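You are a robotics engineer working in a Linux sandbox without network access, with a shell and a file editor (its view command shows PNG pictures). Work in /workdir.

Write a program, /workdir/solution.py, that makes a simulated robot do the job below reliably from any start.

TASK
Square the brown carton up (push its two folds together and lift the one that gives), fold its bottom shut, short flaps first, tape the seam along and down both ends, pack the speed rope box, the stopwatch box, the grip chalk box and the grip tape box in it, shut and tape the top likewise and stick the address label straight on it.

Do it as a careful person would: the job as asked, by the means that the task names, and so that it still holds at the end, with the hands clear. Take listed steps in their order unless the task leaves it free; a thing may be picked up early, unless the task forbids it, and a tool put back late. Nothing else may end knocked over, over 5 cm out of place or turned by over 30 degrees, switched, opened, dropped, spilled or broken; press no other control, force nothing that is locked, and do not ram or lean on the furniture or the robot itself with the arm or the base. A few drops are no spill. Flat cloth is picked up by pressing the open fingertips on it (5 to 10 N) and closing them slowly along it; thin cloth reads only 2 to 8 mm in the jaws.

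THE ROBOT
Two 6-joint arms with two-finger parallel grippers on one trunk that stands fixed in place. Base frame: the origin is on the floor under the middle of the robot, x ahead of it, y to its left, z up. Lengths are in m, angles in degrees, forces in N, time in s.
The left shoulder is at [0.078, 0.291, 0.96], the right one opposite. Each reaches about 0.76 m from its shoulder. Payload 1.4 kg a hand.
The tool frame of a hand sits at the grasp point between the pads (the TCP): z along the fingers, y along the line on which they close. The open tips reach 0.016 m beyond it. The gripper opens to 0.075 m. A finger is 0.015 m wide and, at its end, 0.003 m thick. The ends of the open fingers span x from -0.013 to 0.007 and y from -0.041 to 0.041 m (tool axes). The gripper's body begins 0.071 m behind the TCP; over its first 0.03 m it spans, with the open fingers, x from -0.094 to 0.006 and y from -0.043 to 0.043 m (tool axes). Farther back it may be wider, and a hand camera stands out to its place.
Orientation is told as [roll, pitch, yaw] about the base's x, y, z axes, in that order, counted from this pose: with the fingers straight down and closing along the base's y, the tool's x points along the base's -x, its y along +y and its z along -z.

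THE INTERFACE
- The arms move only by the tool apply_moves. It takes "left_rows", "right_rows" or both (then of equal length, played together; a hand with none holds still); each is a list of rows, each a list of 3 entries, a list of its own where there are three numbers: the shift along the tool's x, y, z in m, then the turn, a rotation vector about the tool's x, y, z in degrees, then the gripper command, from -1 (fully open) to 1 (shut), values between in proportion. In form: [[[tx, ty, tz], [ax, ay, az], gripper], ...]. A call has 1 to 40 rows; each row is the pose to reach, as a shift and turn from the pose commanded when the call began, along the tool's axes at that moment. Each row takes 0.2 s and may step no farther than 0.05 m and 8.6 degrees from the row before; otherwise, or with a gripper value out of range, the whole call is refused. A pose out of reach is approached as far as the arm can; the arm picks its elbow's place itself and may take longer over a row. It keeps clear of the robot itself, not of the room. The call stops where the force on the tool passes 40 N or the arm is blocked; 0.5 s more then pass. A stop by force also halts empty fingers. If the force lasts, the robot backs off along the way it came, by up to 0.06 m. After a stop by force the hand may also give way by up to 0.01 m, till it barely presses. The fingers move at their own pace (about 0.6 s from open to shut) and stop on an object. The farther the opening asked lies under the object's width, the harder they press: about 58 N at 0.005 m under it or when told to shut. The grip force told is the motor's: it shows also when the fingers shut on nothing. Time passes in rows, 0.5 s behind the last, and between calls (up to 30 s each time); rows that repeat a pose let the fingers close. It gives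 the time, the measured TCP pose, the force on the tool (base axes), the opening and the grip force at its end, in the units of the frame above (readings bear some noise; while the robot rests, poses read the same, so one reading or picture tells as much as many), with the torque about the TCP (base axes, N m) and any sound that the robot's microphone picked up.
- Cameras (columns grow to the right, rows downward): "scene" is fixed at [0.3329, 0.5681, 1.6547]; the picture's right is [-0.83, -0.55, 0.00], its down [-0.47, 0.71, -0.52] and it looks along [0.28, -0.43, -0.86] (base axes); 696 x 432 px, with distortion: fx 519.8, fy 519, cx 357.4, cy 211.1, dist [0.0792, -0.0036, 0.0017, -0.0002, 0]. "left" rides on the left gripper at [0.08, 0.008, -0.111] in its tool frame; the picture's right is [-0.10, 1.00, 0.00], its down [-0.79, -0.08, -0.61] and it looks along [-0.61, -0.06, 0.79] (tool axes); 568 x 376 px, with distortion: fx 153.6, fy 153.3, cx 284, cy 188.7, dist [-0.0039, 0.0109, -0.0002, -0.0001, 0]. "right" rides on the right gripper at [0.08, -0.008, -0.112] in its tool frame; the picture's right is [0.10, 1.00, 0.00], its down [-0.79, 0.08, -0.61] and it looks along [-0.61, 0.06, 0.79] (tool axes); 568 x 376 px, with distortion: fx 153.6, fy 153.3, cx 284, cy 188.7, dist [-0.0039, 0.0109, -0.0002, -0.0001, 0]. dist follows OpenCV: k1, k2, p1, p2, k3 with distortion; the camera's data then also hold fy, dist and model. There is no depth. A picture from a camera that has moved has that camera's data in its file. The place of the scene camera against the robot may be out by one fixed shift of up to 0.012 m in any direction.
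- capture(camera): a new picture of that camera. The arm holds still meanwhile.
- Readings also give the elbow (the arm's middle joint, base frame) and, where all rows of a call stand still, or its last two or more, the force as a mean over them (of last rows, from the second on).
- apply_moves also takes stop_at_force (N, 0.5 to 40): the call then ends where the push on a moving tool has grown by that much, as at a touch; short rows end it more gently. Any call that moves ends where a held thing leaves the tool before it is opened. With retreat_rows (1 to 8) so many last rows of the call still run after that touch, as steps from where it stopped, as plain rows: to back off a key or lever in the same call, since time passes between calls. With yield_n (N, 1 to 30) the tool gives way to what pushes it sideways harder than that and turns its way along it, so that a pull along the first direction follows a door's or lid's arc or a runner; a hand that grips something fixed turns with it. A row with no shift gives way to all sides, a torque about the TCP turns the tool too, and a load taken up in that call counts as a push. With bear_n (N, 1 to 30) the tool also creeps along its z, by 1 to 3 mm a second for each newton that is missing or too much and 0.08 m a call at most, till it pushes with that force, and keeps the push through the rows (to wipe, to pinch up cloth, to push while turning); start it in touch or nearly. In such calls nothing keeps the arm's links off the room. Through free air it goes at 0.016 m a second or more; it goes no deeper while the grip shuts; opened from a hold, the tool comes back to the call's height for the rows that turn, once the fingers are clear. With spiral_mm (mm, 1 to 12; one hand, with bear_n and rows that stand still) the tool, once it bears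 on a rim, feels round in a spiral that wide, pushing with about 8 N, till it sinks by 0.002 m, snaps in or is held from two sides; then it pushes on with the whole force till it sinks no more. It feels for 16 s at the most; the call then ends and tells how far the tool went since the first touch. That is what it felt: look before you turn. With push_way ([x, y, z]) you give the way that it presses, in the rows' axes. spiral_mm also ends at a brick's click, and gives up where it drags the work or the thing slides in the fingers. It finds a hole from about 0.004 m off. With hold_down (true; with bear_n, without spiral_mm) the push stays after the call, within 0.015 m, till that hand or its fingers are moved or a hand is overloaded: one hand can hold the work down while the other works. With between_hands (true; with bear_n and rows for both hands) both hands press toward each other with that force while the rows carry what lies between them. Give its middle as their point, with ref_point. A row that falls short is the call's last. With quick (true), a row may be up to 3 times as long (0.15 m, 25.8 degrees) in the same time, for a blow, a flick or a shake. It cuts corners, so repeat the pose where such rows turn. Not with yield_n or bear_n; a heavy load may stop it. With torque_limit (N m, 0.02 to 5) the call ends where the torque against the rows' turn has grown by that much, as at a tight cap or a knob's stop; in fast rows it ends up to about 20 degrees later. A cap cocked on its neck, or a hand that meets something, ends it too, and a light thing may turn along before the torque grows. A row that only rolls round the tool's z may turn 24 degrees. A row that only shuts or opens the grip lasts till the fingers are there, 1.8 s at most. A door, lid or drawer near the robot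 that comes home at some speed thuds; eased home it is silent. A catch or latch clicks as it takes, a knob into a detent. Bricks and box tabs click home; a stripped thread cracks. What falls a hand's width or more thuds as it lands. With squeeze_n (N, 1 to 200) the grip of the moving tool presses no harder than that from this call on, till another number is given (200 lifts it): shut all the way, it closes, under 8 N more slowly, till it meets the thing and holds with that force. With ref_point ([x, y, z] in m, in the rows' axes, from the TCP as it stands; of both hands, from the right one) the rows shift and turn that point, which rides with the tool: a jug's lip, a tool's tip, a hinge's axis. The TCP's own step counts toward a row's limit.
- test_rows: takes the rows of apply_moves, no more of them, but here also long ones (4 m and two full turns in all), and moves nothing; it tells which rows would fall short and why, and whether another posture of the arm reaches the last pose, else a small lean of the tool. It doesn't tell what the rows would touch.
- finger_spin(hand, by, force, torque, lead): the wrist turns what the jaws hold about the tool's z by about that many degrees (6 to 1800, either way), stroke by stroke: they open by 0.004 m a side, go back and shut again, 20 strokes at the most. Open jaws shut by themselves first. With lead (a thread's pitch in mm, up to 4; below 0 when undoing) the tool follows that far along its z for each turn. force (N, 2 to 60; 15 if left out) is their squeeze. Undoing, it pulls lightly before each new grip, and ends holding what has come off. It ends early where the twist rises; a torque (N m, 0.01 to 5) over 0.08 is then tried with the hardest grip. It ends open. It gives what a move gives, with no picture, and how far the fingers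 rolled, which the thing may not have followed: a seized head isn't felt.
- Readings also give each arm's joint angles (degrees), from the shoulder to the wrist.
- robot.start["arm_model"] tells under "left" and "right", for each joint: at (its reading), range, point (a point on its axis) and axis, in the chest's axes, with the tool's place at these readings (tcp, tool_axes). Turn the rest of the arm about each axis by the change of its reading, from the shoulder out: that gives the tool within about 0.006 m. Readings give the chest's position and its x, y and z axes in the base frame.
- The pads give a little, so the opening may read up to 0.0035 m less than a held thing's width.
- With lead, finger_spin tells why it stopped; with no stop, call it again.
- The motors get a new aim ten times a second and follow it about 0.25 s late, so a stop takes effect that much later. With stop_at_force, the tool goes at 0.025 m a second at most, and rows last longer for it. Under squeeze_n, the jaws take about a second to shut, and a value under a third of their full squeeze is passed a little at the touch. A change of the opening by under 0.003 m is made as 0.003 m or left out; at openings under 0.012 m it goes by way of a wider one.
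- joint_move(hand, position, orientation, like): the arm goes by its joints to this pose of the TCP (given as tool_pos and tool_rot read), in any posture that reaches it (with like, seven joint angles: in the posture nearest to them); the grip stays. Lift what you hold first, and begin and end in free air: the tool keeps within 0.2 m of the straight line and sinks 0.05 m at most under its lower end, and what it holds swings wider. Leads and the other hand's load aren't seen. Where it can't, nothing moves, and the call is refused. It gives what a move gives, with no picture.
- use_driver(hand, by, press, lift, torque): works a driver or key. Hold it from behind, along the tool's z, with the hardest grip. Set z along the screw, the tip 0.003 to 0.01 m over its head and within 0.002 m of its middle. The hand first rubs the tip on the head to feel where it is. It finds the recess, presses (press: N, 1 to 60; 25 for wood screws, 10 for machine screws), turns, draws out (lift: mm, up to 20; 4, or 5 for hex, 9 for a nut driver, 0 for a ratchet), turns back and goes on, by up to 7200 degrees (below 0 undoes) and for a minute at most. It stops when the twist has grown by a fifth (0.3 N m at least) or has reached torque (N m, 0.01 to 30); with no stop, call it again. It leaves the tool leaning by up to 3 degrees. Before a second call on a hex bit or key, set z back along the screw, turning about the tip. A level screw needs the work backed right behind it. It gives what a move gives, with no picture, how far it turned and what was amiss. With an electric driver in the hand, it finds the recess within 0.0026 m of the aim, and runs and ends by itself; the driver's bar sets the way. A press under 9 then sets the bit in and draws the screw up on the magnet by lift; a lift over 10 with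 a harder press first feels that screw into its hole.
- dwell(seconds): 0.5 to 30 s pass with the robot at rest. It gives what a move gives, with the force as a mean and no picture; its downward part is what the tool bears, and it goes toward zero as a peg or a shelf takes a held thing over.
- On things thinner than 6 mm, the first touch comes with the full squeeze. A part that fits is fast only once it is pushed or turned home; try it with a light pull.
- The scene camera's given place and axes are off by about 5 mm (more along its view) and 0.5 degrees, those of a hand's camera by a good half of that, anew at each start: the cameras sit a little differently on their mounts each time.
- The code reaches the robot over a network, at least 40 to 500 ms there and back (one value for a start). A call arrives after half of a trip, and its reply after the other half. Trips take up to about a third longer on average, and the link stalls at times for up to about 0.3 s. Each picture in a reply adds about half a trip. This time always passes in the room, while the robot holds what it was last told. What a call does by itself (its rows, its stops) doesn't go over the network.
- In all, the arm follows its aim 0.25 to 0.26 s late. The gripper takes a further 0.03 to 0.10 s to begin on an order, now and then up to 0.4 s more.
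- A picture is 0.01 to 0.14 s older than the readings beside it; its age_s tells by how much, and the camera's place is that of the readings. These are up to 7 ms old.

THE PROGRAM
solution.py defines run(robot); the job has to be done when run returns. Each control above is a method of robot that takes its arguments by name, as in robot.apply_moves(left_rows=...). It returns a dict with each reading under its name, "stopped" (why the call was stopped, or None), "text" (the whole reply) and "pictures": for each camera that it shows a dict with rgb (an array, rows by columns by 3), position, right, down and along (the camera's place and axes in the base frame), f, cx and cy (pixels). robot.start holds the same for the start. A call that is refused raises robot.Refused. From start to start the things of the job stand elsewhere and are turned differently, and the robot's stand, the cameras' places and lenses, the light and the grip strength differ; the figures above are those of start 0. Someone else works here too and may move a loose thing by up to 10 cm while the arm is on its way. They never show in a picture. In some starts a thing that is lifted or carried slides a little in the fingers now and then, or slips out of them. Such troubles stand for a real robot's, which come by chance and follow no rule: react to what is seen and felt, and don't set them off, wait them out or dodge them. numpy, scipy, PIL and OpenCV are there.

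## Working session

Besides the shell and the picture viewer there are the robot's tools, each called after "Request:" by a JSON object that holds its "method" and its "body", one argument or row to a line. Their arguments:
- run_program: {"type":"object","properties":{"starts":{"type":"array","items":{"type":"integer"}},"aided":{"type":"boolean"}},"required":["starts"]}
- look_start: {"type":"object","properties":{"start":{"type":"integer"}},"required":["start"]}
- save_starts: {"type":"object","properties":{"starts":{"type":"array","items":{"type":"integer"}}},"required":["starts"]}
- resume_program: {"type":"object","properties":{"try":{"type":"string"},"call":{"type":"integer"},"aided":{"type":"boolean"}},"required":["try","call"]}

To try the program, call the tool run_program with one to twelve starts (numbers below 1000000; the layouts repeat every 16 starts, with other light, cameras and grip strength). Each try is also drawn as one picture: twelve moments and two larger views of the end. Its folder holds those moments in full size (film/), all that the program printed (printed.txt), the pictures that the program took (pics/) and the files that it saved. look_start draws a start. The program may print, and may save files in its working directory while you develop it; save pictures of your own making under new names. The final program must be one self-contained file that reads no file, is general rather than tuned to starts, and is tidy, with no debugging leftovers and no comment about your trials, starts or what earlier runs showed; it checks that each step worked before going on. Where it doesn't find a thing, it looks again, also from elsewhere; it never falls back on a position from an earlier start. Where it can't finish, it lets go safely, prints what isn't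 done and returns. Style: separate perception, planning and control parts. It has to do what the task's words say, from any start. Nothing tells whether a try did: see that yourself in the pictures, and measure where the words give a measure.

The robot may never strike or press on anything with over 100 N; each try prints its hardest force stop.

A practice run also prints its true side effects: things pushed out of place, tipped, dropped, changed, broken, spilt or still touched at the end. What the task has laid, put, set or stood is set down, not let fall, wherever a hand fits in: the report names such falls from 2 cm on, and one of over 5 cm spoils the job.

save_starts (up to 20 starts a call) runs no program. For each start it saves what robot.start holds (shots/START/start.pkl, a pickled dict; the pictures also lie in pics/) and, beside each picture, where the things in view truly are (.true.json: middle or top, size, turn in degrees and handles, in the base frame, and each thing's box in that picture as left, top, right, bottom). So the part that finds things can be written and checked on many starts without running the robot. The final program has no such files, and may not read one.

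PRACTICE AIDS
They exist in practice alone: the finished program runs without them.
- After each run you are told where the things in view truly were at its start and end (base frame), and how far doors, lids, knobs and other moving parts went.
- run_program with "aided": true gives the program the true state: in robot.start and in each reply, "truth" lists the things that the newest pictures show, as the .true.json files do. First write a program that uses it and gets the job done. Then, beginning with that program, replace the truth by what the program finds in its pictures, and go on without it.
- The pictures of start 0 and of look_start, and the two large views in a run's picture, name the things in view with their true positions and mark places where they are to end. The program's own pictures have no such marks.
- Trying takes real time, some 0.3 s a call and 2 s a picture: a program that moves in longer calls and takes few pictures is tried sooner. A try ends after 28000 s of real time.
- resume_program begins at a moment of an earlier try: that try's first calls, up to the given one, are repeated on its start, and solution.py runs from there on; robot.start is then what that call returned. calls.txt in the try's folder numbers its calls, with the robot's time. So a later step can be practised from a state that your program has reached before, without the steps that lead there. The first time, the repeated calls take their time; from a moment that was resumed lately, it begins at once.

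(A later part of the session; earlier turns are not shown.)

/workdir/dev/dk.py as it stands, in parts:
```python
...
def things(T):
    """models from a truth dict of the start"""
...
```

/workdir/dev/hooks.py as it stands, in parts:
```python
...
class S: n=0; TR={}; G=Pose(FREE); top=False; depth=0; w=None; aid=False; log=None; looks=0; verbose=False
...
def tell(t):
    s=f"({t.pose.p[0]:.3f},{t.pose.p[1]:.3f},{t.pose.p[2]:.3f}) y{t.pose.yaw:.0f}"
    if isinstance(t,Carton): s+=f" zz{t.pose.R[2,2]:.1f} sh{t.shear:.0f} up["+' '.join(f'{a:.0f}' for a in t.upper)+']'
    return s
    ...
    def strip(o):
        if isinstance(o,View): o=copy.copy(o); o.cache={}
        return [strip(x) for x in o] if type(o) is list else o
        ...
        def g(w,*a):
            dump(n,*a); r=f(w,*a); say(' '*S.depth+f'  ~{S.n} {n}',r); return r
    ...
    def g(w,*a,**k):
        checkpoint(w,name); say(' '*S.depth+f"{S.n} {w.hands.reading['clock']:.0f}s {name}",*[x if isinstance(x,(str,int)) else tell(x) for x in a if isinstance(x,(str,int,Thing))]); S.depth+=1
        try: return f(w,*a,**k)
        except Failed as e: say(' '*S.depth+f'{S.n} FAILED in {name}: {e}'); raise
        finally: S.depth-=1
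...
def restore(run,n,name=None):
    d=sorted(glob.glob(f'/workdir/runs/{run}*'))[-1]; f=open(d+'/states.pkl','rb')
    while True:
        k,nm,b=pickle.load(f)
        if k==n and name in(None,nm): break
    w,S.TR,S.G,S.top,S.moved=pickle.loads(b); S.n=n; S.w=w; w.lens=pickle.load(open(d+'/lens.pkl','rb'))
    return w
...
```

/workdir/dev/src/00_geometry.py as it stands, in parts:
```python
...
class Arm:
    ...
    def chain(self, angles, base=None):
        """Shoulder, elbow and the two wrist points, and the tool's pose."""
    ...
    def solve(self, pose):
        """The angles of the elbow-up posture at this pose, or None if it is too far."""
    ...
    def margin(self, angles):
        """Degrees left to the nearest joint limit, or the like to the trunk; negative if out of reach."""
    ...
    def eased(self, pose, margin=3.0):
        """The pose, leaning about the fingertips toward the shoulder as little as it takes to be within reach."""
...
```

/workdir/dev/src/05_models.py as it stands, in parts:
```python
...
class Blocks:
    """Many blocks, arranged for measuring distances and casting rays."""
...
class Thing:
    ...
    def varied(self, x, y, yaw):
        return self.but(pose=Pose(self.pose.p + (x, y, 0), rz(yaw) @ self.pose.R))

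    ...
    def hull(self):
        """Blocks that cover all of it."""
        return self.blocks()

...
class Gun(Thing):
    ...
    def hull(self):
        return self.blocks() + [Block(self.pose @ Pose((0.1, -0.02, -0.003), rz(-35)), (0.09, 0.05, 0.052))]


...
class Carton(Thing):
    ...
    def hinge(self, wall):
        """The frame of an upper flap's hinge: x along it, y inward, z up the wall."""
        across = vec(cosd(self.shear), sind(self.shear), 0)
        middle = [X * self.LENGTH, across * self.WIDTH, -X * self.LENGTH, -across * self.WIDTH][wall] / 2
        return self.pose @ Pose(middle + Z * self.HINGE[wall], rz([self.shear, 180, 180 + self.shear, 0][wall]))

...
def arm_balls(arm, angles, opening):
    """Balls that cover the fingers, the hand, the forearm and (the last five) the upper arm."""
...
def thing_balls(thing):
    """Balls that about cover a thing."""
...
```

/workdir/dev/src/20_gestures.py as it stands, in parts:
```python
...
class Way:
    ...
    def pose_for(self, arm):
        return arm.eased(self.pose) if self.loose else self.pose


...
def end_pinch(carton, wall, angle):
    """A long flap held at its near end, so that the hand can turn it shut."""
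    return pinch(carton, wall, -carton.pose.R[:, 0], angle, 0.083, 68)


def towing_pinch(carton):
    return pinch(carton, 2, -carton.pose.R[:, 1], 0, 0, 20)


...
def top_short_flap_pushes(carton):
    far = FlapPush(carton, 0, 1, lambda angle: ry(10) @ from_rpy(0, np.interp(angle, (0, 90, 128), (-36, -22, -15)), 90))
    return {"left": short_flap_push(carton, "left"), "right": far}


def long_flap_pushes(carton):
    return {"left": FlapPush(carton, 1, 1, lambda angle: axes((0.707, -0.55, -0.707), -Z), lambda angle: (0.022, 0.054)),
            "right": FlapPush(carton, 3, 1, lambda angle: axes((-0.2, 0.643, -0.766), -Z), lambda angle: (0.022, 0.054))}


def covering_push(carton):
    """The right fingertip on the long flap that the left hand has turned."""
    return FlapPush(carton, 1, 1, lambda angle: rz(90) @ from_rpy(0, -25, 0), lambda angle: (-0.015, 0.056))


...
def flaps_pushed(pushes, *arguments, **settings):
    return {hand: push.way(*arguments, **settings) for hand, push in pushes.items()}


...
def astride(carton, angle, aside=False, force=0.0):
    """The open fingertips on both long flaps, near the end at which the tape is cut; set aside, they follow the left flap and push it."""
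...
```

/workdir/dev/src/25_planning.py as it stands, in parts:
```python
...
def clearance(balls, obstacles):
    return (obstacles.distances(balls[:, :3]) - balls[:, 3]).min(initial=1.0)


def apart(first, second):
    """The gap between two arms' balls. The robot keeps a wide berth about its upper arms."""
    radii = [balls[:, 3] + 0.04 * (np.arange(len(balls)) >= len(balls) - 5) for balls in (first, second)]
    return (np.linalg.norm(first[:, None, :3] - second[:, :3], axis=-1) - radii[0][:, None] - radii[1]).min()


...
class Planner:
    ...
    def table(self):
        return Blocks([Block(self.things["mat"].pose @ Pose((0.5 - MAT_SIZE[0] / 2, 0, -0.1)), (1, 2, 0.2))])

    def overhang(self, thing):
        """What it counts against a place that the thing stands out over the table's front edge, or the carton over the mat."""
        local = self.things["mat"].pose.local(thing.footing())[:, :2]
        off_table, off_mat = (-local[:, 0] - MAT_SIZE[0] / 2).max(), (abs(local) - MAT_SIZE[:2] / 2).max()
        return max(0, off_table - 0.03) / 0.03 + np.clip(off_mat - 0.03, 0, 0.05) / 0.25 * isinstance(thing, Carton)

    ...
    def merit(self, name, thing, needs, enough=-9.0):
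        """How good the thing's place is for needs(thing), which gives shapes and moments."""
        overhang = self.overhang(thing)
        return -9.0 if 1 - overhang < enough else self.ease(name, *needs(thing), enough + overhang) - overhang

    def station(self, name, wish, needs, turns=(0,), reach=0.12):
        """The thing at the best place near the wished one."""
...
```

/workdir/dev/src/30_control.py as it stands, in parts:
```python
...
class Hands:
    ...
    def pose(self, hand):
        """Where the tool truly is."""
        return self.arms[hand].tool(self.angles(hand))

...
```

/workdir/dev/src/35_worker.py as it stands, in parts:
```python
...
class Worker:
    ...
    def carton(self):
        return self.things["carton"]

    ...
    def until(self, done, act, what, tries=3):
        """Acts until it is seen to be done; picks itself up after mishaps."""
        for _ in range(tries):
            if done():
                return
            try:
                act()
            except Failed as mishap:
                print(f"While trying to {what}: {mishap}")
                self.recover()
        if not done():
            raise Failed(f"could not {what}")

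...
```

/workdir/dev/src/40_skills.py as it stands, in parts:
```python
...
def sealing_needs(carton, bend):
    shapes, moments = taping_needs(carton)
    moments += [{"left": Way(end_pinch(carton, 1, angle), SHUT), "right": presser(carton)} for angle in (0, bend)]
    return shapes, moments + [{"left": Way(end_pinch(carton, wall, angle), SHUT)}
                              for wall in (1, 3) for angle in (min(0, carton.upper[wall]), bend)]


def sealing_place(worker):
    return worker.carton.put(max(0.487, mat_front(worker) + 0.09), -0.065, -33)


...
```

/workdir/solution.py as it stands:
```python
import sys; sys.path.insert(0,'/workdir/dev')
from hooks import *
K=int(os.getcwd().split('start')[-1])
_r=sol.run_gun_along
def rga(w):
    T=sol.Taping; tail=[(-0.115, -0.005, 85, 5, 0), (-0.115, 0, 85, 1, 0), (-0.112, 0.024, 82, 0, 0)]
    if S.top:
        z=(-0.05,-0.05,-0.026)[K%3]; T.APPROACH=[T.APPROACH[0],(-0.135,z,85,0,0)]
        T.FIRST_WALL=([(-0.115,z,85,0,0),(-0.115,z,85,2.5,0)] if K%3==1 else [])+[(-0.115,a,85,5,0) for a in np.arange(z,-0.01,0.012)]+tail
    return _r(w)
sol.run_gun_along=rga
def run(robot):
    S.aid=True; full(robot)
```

```bash
cd /workdir/runs; grep -n "PRINT" 10[12]_start*/trace.txt | cut -c1-190 | sed 's/trace.txt://; s/While trying to //' | awk '{k=$0; sub(/^[^ ]* +/,"",k); if(k!=p) print; p=k}' | head -90
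```

```text
101_start0/145:   PRINT tape the seam: a pose was out of reach
101_start0/189:   PRINT STOPPED could not tape the seam
101_start1/106:   PRINT bring the grip tape box within reach: the fingers met something
101_start1/121:   PRINT bring the stopwatch box within reach: the fingers met something
101_start1/156:   PRINT tape the seam: a pose was out of reach
102_start2/103:   PRINT bring the grip tape box within reach: the right hand cannot reach [0.624, 0.078, 0.746]
102_start2/116:   PRINT pack the grip tape box: stopped in row 7 (right hand): the force on the tool passed its limit at 44 N (the readings are from after the stop)
102_start2/124:   PRINT bring the grip tape box within reach: the grip tape box has been moved
102_start2/137:   PRINT pack the grip tape box: a pose was out of reach
102_start2/145:   PRINT bring the grip tape box within reach: the grip tape box has been moved
102_start2/158:   PRINT pack the grip tape box: stopped in row 7 (right hand): the force on the tool passed its limit at 47 N (the readings are from after the stop)
102_start2/166:   PRINT bring the grip tape box within reach: the grip tape box has been moved
102_start2/187:   PRINT pack the stopwatch box: stopped in row 2 (right hand): the force on the tool passed its limit at 53 N (the readings are from after the stop)
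102_start2/195:   PRINT bring the stopwatch box within reach: the stopwatch box has been moved
102_start2/203:   PRINT pack the stopwatch box: stopped in row 2 (right hand): the force on the tool passed its limit at 40 N (the readings are from after the stop)
102_start2/211:   PRINT bring the stopwatch box within reach: the stopwatch box has been moved
102_start2/219:   PRINT pack the stopwatch box: stopped in row 2 (right hand): the force on the tool passed its limit at 40 N (the readings are from after the stop)
102_start2/227:   PRINT bring the stopwatch box within reach: the stopwatch box has been moved
102_start2/235:   PRINT pack the stopwatch box: stopped in row 2 (right hand): the force on the tool passed its limit at 40 N (the readings are from after the stop)
102_start2/239:   PRINT STOPPED could not pack the stopwatch box
102_start4/19:   PRINT square the carton up: the fingers slipped off the folds
102_start4/49:   PRINT square the carton up: stopped in row 12 (right hand): the held thing left the tool; the commanded pose is now the measured one
102_start4/84:   PRINT lay the tape gun ready: the tape gun has been moved
102_start4/138:   PRINT bring the grip chalk box within reach: the fingers did not get hold of the grip chalk box
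102_start4/144:   PRINT bring the grip chalk box within reach: the grip chalk box has been moved
102_start4/166:   PRINT pack the grip tape box: stopped in row 7 (right hand): the force on the tool passed its limit at 50 N (the readings are from after the stop)
102_start4/174:   PRINT bring the grip tape box within reach: the grip tape box has been moved
102_start4/195:   PRINT pack the stopwatch box: stopped in row 2 (right hand): the force on the tool passed its limit at 118 N (the readings are from after the stop
102_start4/203:   PRINT bring the stopwatch box within reach: the stopwatch box has been moved
102_start4/214:   PRINT pack the stopwatch box: stopped in row 2 (right hand): the force on the tool passed its limit at 93 N (the readings are from after the stop)
102_start4/222:   PRINT bring the stopwatch box within reach: the stopwatch box has been moved
102_start4/233:   PRINT pack the stopwatch box: stopped in row 2 (right hand): the force on the tool passed its limit at 102 N (the readings are from after the stop
102_start4/241:   PRINT bring the stopwatch box within reach: the stopwatch box has been moved
102_start4/261:   PRINT STOPPED could not fold the short flaps
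102_start5/162:   PRINT stick the label on: the address label has slipped out of the fingers
102_start6/24:   PRINT square the carton up: stopped in row 21 (right hand): the held thing left the tool; the commanded pose is now the measured one
102_start6/118:   PRINT pack the grip tape box: stopped in row 7 (right hand): the force on the tool passed its limit at 48 N (the readings are from after the stop)
102_start6/126:   PRINT bring the grip tape box within reach: the grip tape box has been moved
102_start6/147:   PRINT pack the stopwatch box: stopped in row 2 (right hand): the force on the tool passed its limit at 69 N (the readings are from after the stop)
102_start6/155:   PRINT bring the stopwatch box within reach: the stopwatch box has been moved
102_start6/171:   PRINT fold the short flaps: stopped in row 4 (left hand): the arm was blocked (hand on something outside); the commanded pose is now the measured 
102_start6/186:   PRINT tape the seam: the left hand cannot reach [0.285, -0.176, 0.867]
102_start6/210:   PRINT STOPPED could not tape the seam
102_start7/112:   PRINT pack the grip tape box: stopped in row 7 (right hand): the force on the tool passed its limit at 43 N (the readings are from after the stop)
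102_start7/120:   PRINT bring the grip tape box within reach: the grip tape box has been moved
102_start7/133:   PRINT pack the grip tape box: stopped in row 6 (right hand): the force on the tool passed its limit at 48 N (the readings are from after the stop)
102_start7/141:   PRINT bring the grip tape box within reach: the grip tape box has been moved
102_start7/167:   PRINT fold the short flaps: stopped in row 4 (left hand): the arm was blocked (hand on something outside); the commanded pose is now the measured 
102_start7/211:   PRINT stick the label on: the address label has slipped out of the fingers
102_start8/28:   PRINT STOPPED could not move the carton
102_start9/89:   PRINT pack the speed rope box: the fingers met something
102_start9/96:   PRINT pack the speed rope box: the speed rope box has been moved
102_start9/114:   PRINT pack the grip chalk box: stopped in row 6 (right hand): the held thing left the tool; the commanded pose is now the measured one
102_start9/135:   PRINT pack the grip tape box: stopped in row 7 (right hand): the force on the tool passed its limit at 41 N (the readings are from after the stop)
102_start9/143:   PRINT bring the grip tape box within reach: the grip tape box has been moved
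102_start9/156:   PRINT pack the grip tape box: stopped in row 7 (right hand): the force on the tool passed its limit at 40 N (the readings are from after the stop)
102_start9/164:   PRINT bring the grip tape box within reach: the grip tape box has been moved
102_start9/202:   PRINT tape the seam: a pose was out of reach
102_start9/228:   PRINT STOPPED could not tape the seam
```

```bash
cd /workdir/runs; sed -n 108,122p 102_start9/trace.txt | cut -c1-200; echo; sed -n 188,228p 102_start9/trace.txt | cut -c1-220; echo; sed -n 135,150p 101_start0/trace.txt | cut -c1-220;  sed -n 148,158p 101_start1/trace.txt | cut -c1-260
```

```text
   388 977s ferry grip chalk box (0.380,0.070,0.740) y0
      ~390 grip chalk box 1v (0.472,0.183,0.738) y15 sup0.59 ERR 1,-2,0 y-0.5 t0 0.2s 
      ~399 grip chalk box 1v (0.382,0.069,0.740) y0 sup0.46 ERR -1,-1,0 y-0.1 t0 0.2s 
    ~402 grip chalk box 1v (0.383,0.070,0.740) y0 sup0.52 ERR -0,-0,0 y-0.1 t0 0.2s 
   !! 406 apply_moves stopped in row 6 (right hand): the held thing left the tool; the commanded pose is now the measured one ['stopped in row 6 (right hand): the held thing left the tool; the command
  408 FAILED in put_in: stopped in row 6 (right hand): the held thing left the tool; the commanded pose is now the measured one
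   PRINT While trying to pack the grip chalk box: stopped in row 6 (right hand): the held thing left the tool; the commanded pose is now the measured one
 408 1024s recover
    ~417 carton 2v (0.416,-0.151,0.772) y1 zz1.0 sh91 up[-0 -68 -0 -67] sup0.49 ERR -0,-1,-0 y0.1 t0 sh0 up[-0 1 0 0] 0.8s 
 417 1042s put_in grip chalk box
  417 1042s hand_over grip chalk box
    ~420 grip chalk box 1v (0.378,0.072,0.740) y-8 sup0.54 ERR 0,-2,0 y-0.6 t0 0.2s 
    ~428 carton 2v (0.418,-0.149,0.772) y1 zz1.0 sh90 up[0 -70 -0 -67] sup0.34 ERR 2,1,-0 y-0.1 t0 sh-0 up[0 0 0 0] 0.4s 
    ~428 cargo grip chalk box moved [-2.  0. -4.] [-0.  1.  0.] sup0.54 ERR(tool) [2. 2. 1.] tilt 0 mine 1
    ~435 judge_inside True

    ~641 carton 2v NOT FOUND 0.6s true (0.521,-0.064,0.772) y-34 zz1.0 sh90 up[68 -69 70 -67]
 641 1589s crease_spread_flap
  641 1589s turn_long_flap 1
  651 1626s take_over_flap
    ~661 carton 2v NOT FOUND 0.6s true (0.515,-0.069,0.772) y-34 zz1.0 sh90 up[84 29 85 -67]
661 1652s tape_seam
 661 1652s lay_gun_ready
 662 1657s hold_flaps_shut
  662 1657s bring_flaps_together
   662 1657s turn_long_flap 3
   !! 664 apply_moves None ["left hand out of reach, approached as far as the arm can: row 3 (row 3: the arm would meet the robot's body; short by 0.013 m and 0.0 degrees)"]
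    666 FAILED in turn_long_flap: a pose was out of reach
   666 FAILED in bring_flaps_together: a pose was out of reach
  666 FAILED in hold_flaps_shut: a pose was out of reach
   PRINT While trying to tape the seam: a pose was out of reach
 666 1668s recover
    ~674 carton 2v NOT FOUND 0.6s true (0.515,-0.069,0.772) y-34 zz1.0 sh90 up[84 29 85 -67]
 674 1686s lay_gun_ready
 675 1690s hold_flaps_shut
  675 1690s bring_flaps_together
   675 1690s turn_long_flap 3
   !! 677 apply_moves None ["left hand out of reach, approached as far as the arm can: row 3 (row 3: the arm would meet the robot's body; short by 0.009 m and 0.0 degrees)"]
    679 FAILED in turn_long_flap: a pose was out of reach
   679 FAILED in bring_flaps_together: a pose was out of reach
  679 FAILED in hold_flaps_shut: a pose was out of reach
   PRINT While trying to tape the seam: a pose was out of reach
 679 1699s recover
    ~687 carton 2v NOT FOUND 0.5s true (0.515,-0.069,0.772) y-34 zz1.0 sh90 up[84 29 85 -67]
 687 1716s lay_gun_ready
 688 1720s hold_flaps_shut
  688 1720s bring_flaps_together
   688 1720s turn_long_flap 3
   !! 690 apply_moves None ["left hand out of reach, approached as far as the arm can: row 3 (row 3: the arm would meet the robot's body; short by 0.011 m and 0.0 degrees)"]
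    692 FAILED in turn_long_flap: a pose was out of reach
   692 FAILED in bring_flaps_together: a pose was out of reach
  692 FAILED in hold_flaps_shut: a pose was out of reach
   PRINT While trying to tape the seam: a pose was out of reach
 692 1730s recover
    ~700 carton 2v NOT FOUND 0.6s true (0.515,-0.069,0.772) y-34 zz1.0 sh90 up[84 29 85 -67]
 700 FAILED in tape_seam: could not tape the seam
   PRINT STOPPED could not tape the seam

 565 1376s take_gun
    ~568 tape gun 1v (0.461,-0.425,0.749) y56 sup0.59 ERR 1,-1,0 y-0.9 t0 0.2s 
 573 1399s run_gun_along
      true gun vs fit [-1.  0. -1.] [-0.  1. -0.]
    ~577 cargo tape gun moved [-1.  0.  0.] [-0. -1. -0.] sup0.59 ERR(tool) [1. 1. 3.] tilt 91 mine 91
   !! 579 apply_moves None ['heard: rip, snap, rip']
   !! 580 apply_moves None ['heard: rip']
   !! 581 apply_moves None ['heard: rip, rip, rip']
   !! 582 apply_moves None ['left hand out of reach, approached as far as the arm can: row 7 (row 7: the arm would meet the other arm; short by 0.003 m and 1.0 degrees)']
  584 FAILED in run_gun_along: a pose was out of reach
   PRINT While trying to tape the seam: a pose was out of reach
 584 1431s recover
    ~590 carton 2v (0.515,-0.082,0.772) y-29 zz1.0 sh90 up[78 92 79 91] sup0.45 ERR -2,1,-0 y-0.2 t0 sh-0 up[-12 1 -11 0] 0.6s 
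 590 1439s put_gun (0.460,-0.424,0.749) y57
   !! 592 apply_moves None ['heard: snap']
    ~597 tape gun 1v (0.461,-0.425,0.749) y56 sup0.43 ERR 2,-2,0 y-0.7 t0 0.2s 
 598 1469s run_gun_along
      true gun vs fit [-5.  0.  5.] [-0. -3.  0.]
    ~602 cargo tape gun moved [-3.  1. -3.] [0. 1. 0.] sup0.33 ERR(tool) [1. 3. 3.] tilt 90 mine 90
   !! 604 apply_moves None ['heard: rip, snap, rip, snap, rip']
   !! 605 apply_moves None ['heard: snap, rip']
   !! 606 apply_moves None ['heard: rip, rip, rip']
   !! 607 apply_moves None ['left hand out of reach, approached as far as the arm can: row 9 (row 9: the arm would meet the other arm; short by 0.015 m and 0.0 degrees)', 'heard: rip']
  609 FAILED in run_gun_along: a pose was out of reach
   PRINT While trying to tape the seam: a pose was out of reach
 609 1501s recover
    ~615 carton 2v (0.520,-0.080,0.772) y-36 zz1.0 sh90 up[75 90 53 90] sup0.44 ERR -2,1,-0 y0.2 t0 sh-0 up[-15 -0 -37 -1] 0.6s 
```

```bash
cd /workdir/dev; sed -n 95,254p src/00_geometry.py; grep -h "robot's body\|other arm" ../runs/*/trace.txt | sed 's/.*\[//' | cut -c1-150 | sort | uniq -c | sort -rn | head -20
```

```text
    def __matmul__(self, other):
        return Pose(self.p + self.R @ other.p, self.R @ other.R)

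    def __add__(self, shift):
        return Pose(self.p + shift, self.R)

    def __sub__(self, shift):
        return Pose(self.p - shift, self.R)

    def inverse(self):
        return Pose(-self.R.T @ self.p, self.R.T)

    def at(self, *point):
        """Local points (one as three numbers, or an array of them) in the outer frame."""
        return self.p + np.asarray(point[0] if len(point) == 1 else point, float) @ self.R.T

    def local(self, points):
        return (np.asarray(points, float) - self.p) @ self.R

    def blend(self, other, t):
        return Pose(self.p + t * (other.p - self.p), self.R @ rotation(t * rotvec(self.R.T @ other.R)))

    def gap(self, other):
        """Distance and angle to another pose."""
        return np.linalg.norm(other.p - self.p), np.linalg.norm(rotvec(self.R.T @ other.R))

    @property
    def yaw(self):
        return atand(self.R[1, 0], self.R[0, 0])


class Arm:
    """Kinematics of one arm, with its calibration. Joint vectors are in degrees: true angles, or readings of them."""

    LOW = vec(-148, -88, 17, -88, 2, -118)
    HIGH = vec(173, 118, 175, 88, 178, 118)
    UPPER, FORE, WRIST = 0.264, vec(-0.06, 0, 0.245), 0.074
    TOOL = vec(0.044, 0, 0.1663)
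    FLEX = vec(0.035, 0.035, 0.04, 0.55, 0.7, 0.5)  # degrees for each N m that the motors do not notice

    def __init__(self, name):
        self.name = name
        self.side = SIDE[name]
        self.base = self.nominal_base = Pose((0.06, -0.3 * self.side, 0.96))
        self.offsets = np.zeros(6)
        self.mount = self.nominal_mount = None

    def chain(self, angles, base=None):
        """Shoulder, elbow and the two wrist points, and the tool's pose."""
        s, base = self.side, base or self.base
        R = base.R @ rz(s * angles[0])
        shoulder = base.p + 0.02 * R[:, 0]
        R = R @ ry(angles[1])
        elbow = shoulder + self.UPPER * R[:, 2]
        R = R @ ry(angles[2])
        wrist = elbow + R @ self.FORE
        R = R @ ry(angles[3])
        cuff = wrist + self.WRIST * R[:, 2]
        R = R @ rx(s * (angles[4] - 90)) @ rz(s * angles[5])
        return np.array([shoulder, elbow, wrist, cuff]), Pose(cuff + R @ self.TOOL, R)

    def tool(self, angles):
        return self.chain(angles)[1]

    def nominal(self, readings):
        """The pose that the robot tells at these readings."""
        return self.chain(readings, self.nominal_base)[1]

    def solve(self, pose):
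        """The angles of the elbow-up posture at this pose, or None if it is too far."""
        s = self.side
        w = self.base.local(pose.p - pose.R @ self.TOOL)
        turn = atand(w[1], w[0])
        M = rz(-turn) @ self.base.R.T @ pose.R
        swing, pitch = atand(-M[1, 2], math.hypot(M[0, 2], M[2, 2])), atand(M[0, 2], M[2, 2])
        N = (ry(pitch) @ rx(swing)).T @ M
        r = math.hypot(w[0], w[1]) - 0.02 - self.WRIST * sind(pitch)
        z = w[2] - self.WRIST * cosd(pitch)
        fore = math.hypot(*self.FORE)
        c = (r * r + z * z - self.UPPER ** 2 - fore ** 2) / (2 * self.UPPER * fore)
        if abs(c) > 1:
            return None
        bend = math.degrees(math.acos(c))
        lift = atand(r, z) - atand(fore * sind(bend), self.UPPER + fore * cosd(bend))
        elbow = bend - atand(self.FORE[0], self.FORE[2])
        return vec(s * turn, lift, elbow, wrap(pitch - lift - elbow), 90 + s * swing, s * atand(N[1, 0], N[0, 0]))

    def jacobian(self, angles):
        """Motion of the tool (linear, angular) for a radian of each joint."""
        (shoulder, elbow, wrist, cuff), tool = self.chain(angles)
        pitch = self.base.R @ rz(self.side * angles[0])[:, 1]
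        swing = np.cross(pitch, unit(cuff - wrist))
        points = np.array([self.base.p, shoulder, elbow, wrist, cuff, cuff])
        turns = np.array([self.side * Z, pitch, pitch, pitch, self.side * swing, self.side * tool.R[:, 2]])
        return np.hstack([np.cross(turns, tool.p - points), turns]).T

    def weight(self, angles):
        """The torques with which the motors bear the arm itself."""
        joints, tool = self.chain(angles)
        points = np.vstack([(joints[1:] + joints[:-1]) / 2, joints[3], tool.at(-0.035, 0, -0.1)])
        wrenches = vec(11.8, 8.8, 4.4, 3.4, 7.4)[:, None] * np.hstack([np.tile(Z, (5, 1)), np.cross(points - tool.p, Z)])
        return np.r_[0, np.triu(self.jacobian(angles).T[1:] @ wrenches.T).sum(1)]

    def margin(self, angles):
        """Degrees left to the nearest joint limit, or the like to the trunk; negative if out of reach."""
        if angles is None:
            return -99.0
        joints, tool = self.chain(angles)
        points = np.vstack([joints[2:], tool.at([(0.08, 0, -0.125), (-0.06, 0.03, -0.09), (-0.06, -0.03, -0.09)])])
        points[:, 1] = abs(points[:, 1])
        trunk = np.linalg.norm(np.maximum(points - (0.103, 0.267, 0.83), 0), axis=1) - (0.11, 0.101, 0.085, 0.115, 0.115)
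        readings = angles - self.offsets
        return min((readings - self.LOW).min(), (self.HIGH - readings).min(), 300 * trunk.min())

    def reaches(self, pose):
        return self.margin(self.solve(pose))

    def eased(self, pose, margin=3.0):
        """The pose, leaning about the fingertips toward the shoulder as little as it takes to be within reach."""
        across, tips = unit(np.cross(pose.p - self.base.p, Z)), pose.at(TIP)
        for lean in range(0, 41, 2):
            R = rotation(lean * across) @ pose.R
            if self.reaches(Pose(tips - R @ TIP, R)) >= margin:
                return Pose(tips - R @ TIP, R)
        return pose


class Camera:
    """The pose and the lens with which a picture was taken."""

    def __init__(self, picture):
        u, _, v = np.linalg.svd(np.column_stack([picture["right"], picture["down"], picture["along"]]))
        self.pose = Pose(picture["position"], u @ v)
        self.K = np.array([[picture["f"], 0, picture["cx"]], [0, picture.get("fy", picture["f"]), picture["cy"]], [0, 0, 1]])
        self.dist = np.array(picture.get("dist", [0] * 5), float)

    def project(self, points):
        """Pixels of these points; those far off the camera's axis come out far off the picture."""
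        c = self.pose.local(points)
        ahead = c[..., 2] > 0.35 * np.linalg.norm(c, axis=-1)
        x, y = np.moveaxis(c[..., :2] / np.where(ahead, c[..., 2], 1.0)[..., None], -1, 0)
        k1, k2, p1, p2, k3 = self.dist
        r = x * x + y * y
        gain = 1 + r * (k1 + r * (k2 + r * k3))
        u = x * gain + 2 * p1 * x * y + p2 * (r + 2 * x * x)
        v = y * gain + p1 * (r + 2 * y * y) + 2 * p2 * x * y
        pixels = np.stack([u * self.K[0, 0] + self.K[0, 2], v * self.K[1, 1] + self.K[1, 2]], -1)
        return np.where(ahead[..., None], pixels, -1e4)

    def bearings(self, pixels):
        """Unit rays of these pixels in the camera's own frame."""
        points = np.asarray(pixels, float).reshape(-1, 1, 2)
        n = cv2.undistortPointsIter(points, self.K, self.dist, None, None, (3, 40, 1e-7)).reshape(-1, 2)
        rays = np.column_stack([n, np.ones(len(n))])
        return rays / np.linalg.norm(rays, axis=1, keepdims=True)

    def on_level(self, pixels, z):
        rays = self.bearings(pixels) @ self.pose.R.T
        return self.pose.p + rays * ((z - self.pose.p[2]) / rays[:, 2])[:, None]
      1 'left hand out of reach, approached as far as the arm can: row 9 (row 9: the arm would meet the other arm; short by 0.015 m and 0.0 degrees)', 'heard:
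      1 'left hand out of reach, approached as far as the arm can: row 9 (row 9: the arm would meet the other arm; short by 0.01 m and 0.0 degrees)']
      1 'left hand out of reach, approached as far as the arm can: row 9 (row 9: the arm would meet the other arm; short by 0.007 m and 0.0 degrees)']
      1 'left hand out of reach, approached as far as the arm can: row 7 (row 7: the arm would meet the other arm; short by 0.003 m and 1.0 degrees)']
      1 "left hand out of reach, approached as far as the arm can: row 3 (row 3: the arm would meet the robot's body; short by 0.013 m and 0.0 degrees)"]
      1 "left hand out of reach, approached as far as the arm can: row 3 (row 3: the arm would meet the robot's body; short by 0.011 m and 0.0 degrees)"]
      1 "left hand out of reach, approached as far as the arm can: row 3 (row 3: the arm would meet the robot's body; short by 0.009 m and 0.0 degrees)"]
```

```bash
cd /workdir/dev; export OMP_NUM_THREADS=1 OPENBLAS_NUM_THREADS=1; cat > g1.py <<'E'
from hooks import *
for run,n,nm in (('102_start9',662,'turn_long_flap'),('102_start5',None,'bring_flaps_together'),('102_start7',None,'bring_flaps_together'),('102_start6',None,'bring_flaps_together'),('101_start1',None,'bring_flaps_together'),('101_start0',None,'bring_flaps_together')):
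    if n is None:
        l=[l for l in open(f'/workdir/runs/{run}/trace.txt') if l.strip().endswith(nm)]; n=int(l[0].split()[0])
    w=restore(run,n,nm); c=w.carton; arm=w.hands.arms['left']; start=c.upper[3]
    outward=c.hinge(3).R@rx(-start)@Z
    print(run,tell(c),'offs',np.round(arm.offsets,1))
    for back in (0*Z,0.05*outward-0.03*c.pose.R[:,0]):
        p=(Way(end_pinch(c,3,start))+back).pose_for(arm); q=arm.solve(p)
        j,t=arm.chain(q); jn,tn=arm.chain(q-arm.offsets,arm.nominal_base)
        print('   ',np.round(q),'margin',round(arm.margin(q),1),'wrist',np.round(jn[2],3),'cuff',np.round(jn[3],3),'cam',np.round(tn.at(0.08,0,-0.125),3),'body',np.round(tn.at(-0.06,0.03,-0.09),3),np.round(tn.at(-0.06,-0.03,-0.09),3),'elbow',np.round(jn[1],3))
E
python g1.py; grep -n "^66[2-5] " ../runs/102_start9/moves.txt | cut -c1-150; grep -E "^ *66[3-5]" ../runs/102_start9/calls.txt | cut -c1-300; sed -n 172,186p ../runs/102_start6/trace.txt | cut -c1-200;  sed -n 155,166p ../runs/102_start6/trace.txt | cut -c1-200
```

```text
102_start9 (0.515,-0.069,0.772) y-34 zz1.0 sh90 up[84 29 85 -67] offs [-1.2 -0.4 -0.   1.3 -3.5 -3.4]
    [ 71.  55. 103. -53. 146. -55.] margin -0.2 wrist [ 0.176 -0.066  0.903] cuff [ 0.198 -0.134  0.884] cam [ 0.255 -0.032  0.826] body [ 0.276 -0.152  0.908] [ 0.264 -0.176  0.855] elbow [0.132 0.073 1.108]
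    [ 78.  52. 101. -45. 153. -51.] margin -3.3 wrist [ 0.134 -0.085  0.926] cuff [ 0.147 -0.154  0.904] cam [ 0.204 -0.052  0.846] body [ 0.225 -0.172  0.928] [ 0.213 -0.196  0.875] elbow [0.103 0.074 1.12 ]
102_start5 (0.487,-0.072,0.772) y-36 zz1.0 sh91 up[84 31 86 -62] offs [ 0.7 -0.2 -0.7 -2.5 -0.2  1.6]
    [ 74.  50. 109. -51. 146. -48.] margin -1.0 wrist [ 0.167 -0.048  0.918] cuff [ 0.188 -0.113  0.89 ] cam [ 0.247 -0.01   0.835] body [ 0.266 -0.138  0.907] [ 0.249 -0.157  0.852] elbow [0.126 0.086 1.127]
    [ 80.  47. 107. -41. 152. -43.] margin -2.7 wrist [ 0.127 -0.066  0.946] cuff [ 0.138 -0.132  0.914] cam [ 0.198 -0.029  0.86 ] body [ 0.216 -0.156  0.931] [ 0.2   -0.175  0.877] elbow [0.098 0.091 1.141]
102_start7 (0.506,-0.083,0.772) y-30 zz1.0 sh90 up[84 28 84 -66] offs [ 1.6 -0.1 -0.3 -1.8  1.  -2. ]
    [ 73.  59.  93. -43. 151. -51.] margin 0.5 wrist [ 0.195 -0.091  0.908] cuff [ 0.218 -0.157  0.881] cam [ 0.268 -0.049  0.826] body [ 0.298 -0.173  0.9  ] [ 0.284 -0.194  0.846] elbow [0.141 0.067 1.096]
    [ 79.  57.  89. -32. 157. -46.] margin -3.2 wrist [ 0.155 -0.117  0.934] cuff [ 0.17  -0.182  0.901] cam [ 0.22  -0.074  0.847] body [ 0.249 -0.198  0.921] [ 0.236 -0.219  0.866] elbow [0.114 0.065 1.104]
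102_start6 (0.474,-0.101,0.772) y-35 zz1.0 sh90 up[85 33 85 -63] offs [ 0.2 -0.2 -0.2 -2.4 -0.3 -0.9]
    [ 76.  55.  99. -44. 150. -47.] margin -3.2 wrist [ 0.154 -0.086  0.915] cuff [ 0.17  -0.152  0.886] cam [ 0.228 -0.049  0.829] body [ 0.249 -0.174  0.904] [ 0.232 -0.195  0.85 ] elbow [0.116 0.069 1.11 ]
    [ 83.  52.  95. -33. 156. -42.] margin -6.5 wrist [ 0.112 -0.106  0.943] cuff [ 0.12  -0.171  0.909] cam [ 0.179 -0.069  0.852] body [ 0.199 -0.194  0.927] [ 0.183 -0.214  0.873] elbow [0.089 0.072 1.12 ]
101_start1 (0.519,-0.086,0.772) y-35 zz1.0 sh90 up[84 32 85 -62] offs [ 1.7 -0.1 -0.3 -2.5 -0.2  1.2]
    [ 70.  54. 101. -48. 143. -49.] margin 4.2 wrist [ 0.202 -0.063  0.914] cuff [ 0.227 -0.127  0.888] cam [ 0.283 -0.023  0.832] body [ 0.306 -0.149  0.905] [ 0.289 -0.169  0.851] elbow [0.146 0.081 1.114]
    [ 77.  50. 100. -40. 149. -45.] margin 2.2 wrist [ 0.161 -0.081  0.942] cuff [ 0.178 -0.147  0.912] cam [ 0.234 -0.043  0.856] body [ 0.257 -0.169  0.93 ] [ 0.24  -0.189  0.876] elbow [0.117 0.084 1.128]
101_start0 (0.518,-0.083,0.772) y-29 zz1.0 sh90 up[84 31 85 -67] offs [ 0.8 -0.4 -0.4 -1.  -0.7  1.6]
    [ 71.  61.  88. -40. 151. -52.] margin 3.1 wrist [ 0.203 -0.104  0.905] cuff [ 0.226 -0.169  0.88 ] cam [ 0.274 -0.056  0.834] body [ 0.306 -0.184  0.9  ] [ 0.294 -0.202  0.844] elbow [0.144 0.062 1.086]
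    [ 77.  60.  83. -30. 157. -47.] margin -0.7 wrist [ 0.163 -0.13   0.931] cuff [ 0.178 -0.195  0.9  ] cam [ 0.227 -0.083  0.854] body [ 0.258 -0.21   0.921] [ 0.247 -0.228  0.865] elbow [0.118 0.058 1.092]
521:662 1657s act:523 r lag[4 4 0] F[1 1 0] w0.0 | [0.475, -0.137, 0.772] y145 t90 btf=29 ftf=-67 ltf=84 lw=90 rtf=85
522:663 1665s turn_long_flap:308 l lag[ 2 -1  6] F[1 0 0] w49.9 | [0.475, -0.137, 0.772] y145 t90 btf=29 ftf=-67 ltf=84 rtf=85
523:664 1667s turn_long_flap:308 l lag[ 30  11 -10] F[15 -4 -1] w49.9 | [0.475, -0.137, 0.772] y145 t90 btf=29 ftf=-67 ltf=84 rtf=85
663 1665.3 s apply_moves
664 1666.7 s apply_moves
665 1667.6 s joint_move
 605 1464s recover
    ~611 carton 2v NOT FOUND 0.6s true (0.476,-0.101,0.772) y-35 zz1.0 sh90 up[76 -63 63 -63]
 611 1472s crease_spread_flap
  611 1472s turn_long_flap 1
  621 1509s take_over_flap
    ~630 carton 2v NOT FOUND 0.6s true (0.474,-0.101,0.772) y-35 zz1.0 sh90 up[85 33 85 -63]
630 1533s tape_seam
 630 1533s lay_gun_ready
 631 1538s hold_flaps_shut
  631 1538s bring_flaps_together
   631 1538s turn_long_flap 3
    631 FAILED in turn_long_flap: the left hand cannot reach [0.285, -0.176, 0.867]
   631 FAILED in bring_flaps_together: the left hand cannot reach [0.285, -0.176, 0.867]
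  631 FAILED in hold_flaps_shut: the left hand cannot reach [0.285, -0.176, 0.867]
   PRINT While trying to tape the seam: the left hand cannot reach [0.285, -0.176, 0.867]
   PRINT While trying to bring the stopwatch box within reach: the stopwatch box has been moved
   535 1293s recover
      ~545 carton 2v (0.437,-0.167,0.772) y5 zz1.0 sh91 up[2 -65 0 -64] sup0.41 ERR -0,-3,-0 y-0.4 t0 sh0 up[2 -2 0 -1] 0.8s 
   545 1312s ferry stopwatch box (0.380,0.071,0.736) y0
      ~548 stopwatch box 1v (0.435,-0.141,0.799) y-83 sup0.39 ERR 1,-7,0 y3.0 t0 TILT 31 0.2s 
      ~557 stopwatch box 1v (0.381,0.069,0.736) y1 sup0.50 ERR 0,-1,0 y-0.3 t0 0.2s 
    ~559 stopwatch box 1v (0.380,0.071,0.736) y0 sup0.45 ERR -1,0,0 y-0.6 t0 0.1s 
    ~567 carton 2v NOT FOUND 0.5s true (0.437,-0.164,0.772) y5 zz1.0 sh90 up[1 -63 -0 -63]
    ~567 cargo stopwatch box moved [-3. -1.  1.] [-0. -0.  0.] sup0.56 ERR(tool) [-1.  1.  3.] tilt 1 mine 0
    ~577 judge_inside True
577 1388s fold_top
 577 1388s tow (0.487,-0.095,0.772) y-33 zz1.0 sh90 up[1 -63 -0 -63]
```

```bash
cd /workdir/dev; export OMP_NUM_THREADS=1 OPENBLAS_NUM_THREADS=1; cat > why.py <<'E'
from hooks import *
def why(w,name,thing,needs,below=0.7):
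    P=w.planner; shapes,moments=needs(thing); table=P.table(); out=[f'overhang {P.overhang(thing):.2f}']
    obs={n:Blocks(t.hull()) for n,t in P.things.items() if t and n not in(name,'mat')}; obs['side']=Blocks([SIDE_ZONE])
    def near(b): return min((clearance(b,o)/0.012,n) for n,o in obs.items())
    for k,s in enumerate(shapes):
        v,n=near(thing_balls(s))
        if v<below: out.append(f'shape{k} {n} {v:.2f}')
    for k,m in enumerate(moments):
        B=[]
        for h,way in m.items():
            arm=P.arms[h]; pose=arm.eased(way.pose,8) if way.loose else way.pose; q=arm.solve(pose)
            if arm.margin(q)/8<below: out.append(f'm{k}{h[0]} margin {arm.margin(q)/8:.2f} {None if q is None else np.round(q).astype(int)}')
            if 1-pose.gap(way.pose)[1]/40<below: out.append(f'm{k}{h[0]} lean {1-pose.gap(way.pose)[1]/40:.2f}')
            if q is None: continue
            B.append(arm_balls(arm,q,WIDE if way.jaws is None else way.jaws)); v,n=near(B[-1])
            if v<below: out.append(f'm{k}{h[0]} {n} {v:.2f}')
            v=clearance(B[-1][2*len(FINGER_BALLS):],table)/0.012
            if v<below: out.append(f'm{k}{h[0]} table {v:.2f}')
        if len(B)==2 and apart(*B)/0.012<below: out.append(f'm{k} apart {apart(*B)/0.012:.2f}')
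    print('  ',tell(thing),f'merit {P.merit(name,thing,needs):.2f}','; '.join(out))
def first(run,nm,k=0):
    l=[l for l in open(sorted(glob.glob(f'/workdir/runs/{run}*'))[-1]+'/trace.txt') if len(l.split())>2 and l.split()[2]==nm]; return restore(run,int(l[k].split()[0]),nm)
E
cat > g2.py <<'E'
from why import *
def needs(carton):
    shapes, moments = sealing_needs(carton, 60)
    pushes, near = top_short_flap_pushes(carton), long_flap_pushes(carton)["right"]
    moments += [{"left": Way(end_pinch(carton, wall, 60)) + -0.042 * carton.pose.R[:, 0], "right": push.way(57)}
                for wall, push in ((1, covering_push(carton)), (3, near))]
    moments += [{"left": astride(carton, 25, True), "right": near.way(90)}]
    return shapes, moments + [flaps_pushed(pushes, angle) for angle in (0, 128)] + [{"right": Way(towing_pinch(carton), SHUT)}]
for run in ('102_start6','102_start9','102_start5','102_start4'):
    w=first(run,'fold_top'); print(run); g=w.planner.station('carton',sealing_place(w),needs,(0,-5,5,-10,10))
    why(w,'carton',g,needs); why(w,'carton',g.varied(0.03,0,0),needs);  why(w,'carton',g.varied(0.03,0.02,5),needs)
E
python g2.py
```

```text
102_start6
   (0.487,-0.095,0.772) y-33 zz1.0 sh90 up[1 -63 -0 -63] merit -0.30 overhang 0.17; shape0 placard 0.15; m1r margin 0.09 [ 78  19 149 -63 126 -49]; m9l margin -0.13 [ 75  56  96 -42 150 -47]
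   (0.517,-0.095,0.772) y-33 zz1.0 sh90 up[1 -63 -0 -63] merit -1.29 overhang 0.20; shape0 placard -0.97; shape2 label feeder -1.09; m9l margin 0.45 [ 71  58  94 -43 147 -49]
   (0.517,-0.075,0.772) y-28 zz1.0 sh90 up[1 -63 -0 -63] merit -1.83 overhang 0.20; shape0 placard -1.63; m1r margin 0.46 [ 72  19 150 -66 116 -51]
102_start9
   (0.532,-0.065,0.772) y-33 zz1.0 sh90 up[0 -69 -0 -67] merit 0.23 overhang 0.20; shape0 placard 0.56; m9l margin 0.43 [ 69  57 100 -51 146 -56]
   (0.562,-0.065,0.772) y-33 zz1.0 sh90 up[0 -69 -0 -67] merit -12.57 overhang 0.20; shape0 placard -1.60; shape2 placard -1.31; m0l margin -12.38 None; m1l margin -12.38 None; m2l margin -12.38 None; m15r lean 0.60
   (0.562,-0.045,0.772) y-28 zz1.0 sh90 up[0 -69 -0 -67] merit -2.37 overhang 0.20; shape0 placard -1.57; shape1 placard -0.38; shape2 placard -2.17; m14r lean 0.60; m15r lean 0.50
102_start5
   (0.502,-0.065,0.772) y-33 zz1.0 sh91 up[0 -64 -0 -62] merit 0.03 overhang 0.20; m1r margin 0.38 [ 76  23 141 -59 125 -49]; m9l margin 0.23 [ 72  52 104 -48 147 -47]
   (0.532,-0.065,0.772) y-33 zz1.0 sh91 up[0 -64 -0 -62] merit -1.49 overhang 0.20; shape0 placard -1.29; shape2 placard 0.29
   (0.532,-0.045,0.772) y-28 zz1.0 sh91 up[0 -64 -0 -62] merit -1.86 overhang 0.20; shape0 placard -0.94; shape2 placard -1.66
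102_start4
   (0.532,-0.080,0.772) y-33 zz1.0 sh91 up[0 -62 -1 -62] merit 0.80 overhang 0.00
   (0.562,-0.080,0.772) y-33 zz1.0 sh91 up[0 -62 -1 -62] merit -12.38 overhang 0.00; m0l margin -12.38 None; m1l margin -12.38 None; m2l margin -12.38 None; m15r lean 0.60
   (0.562,-0.060,0.772) y-28 zz1.0 sh91 up[0 -62 -1 -62] merit 0.55 overhang 0.00; m14r lean 0.60; m15r lean 0.55
```

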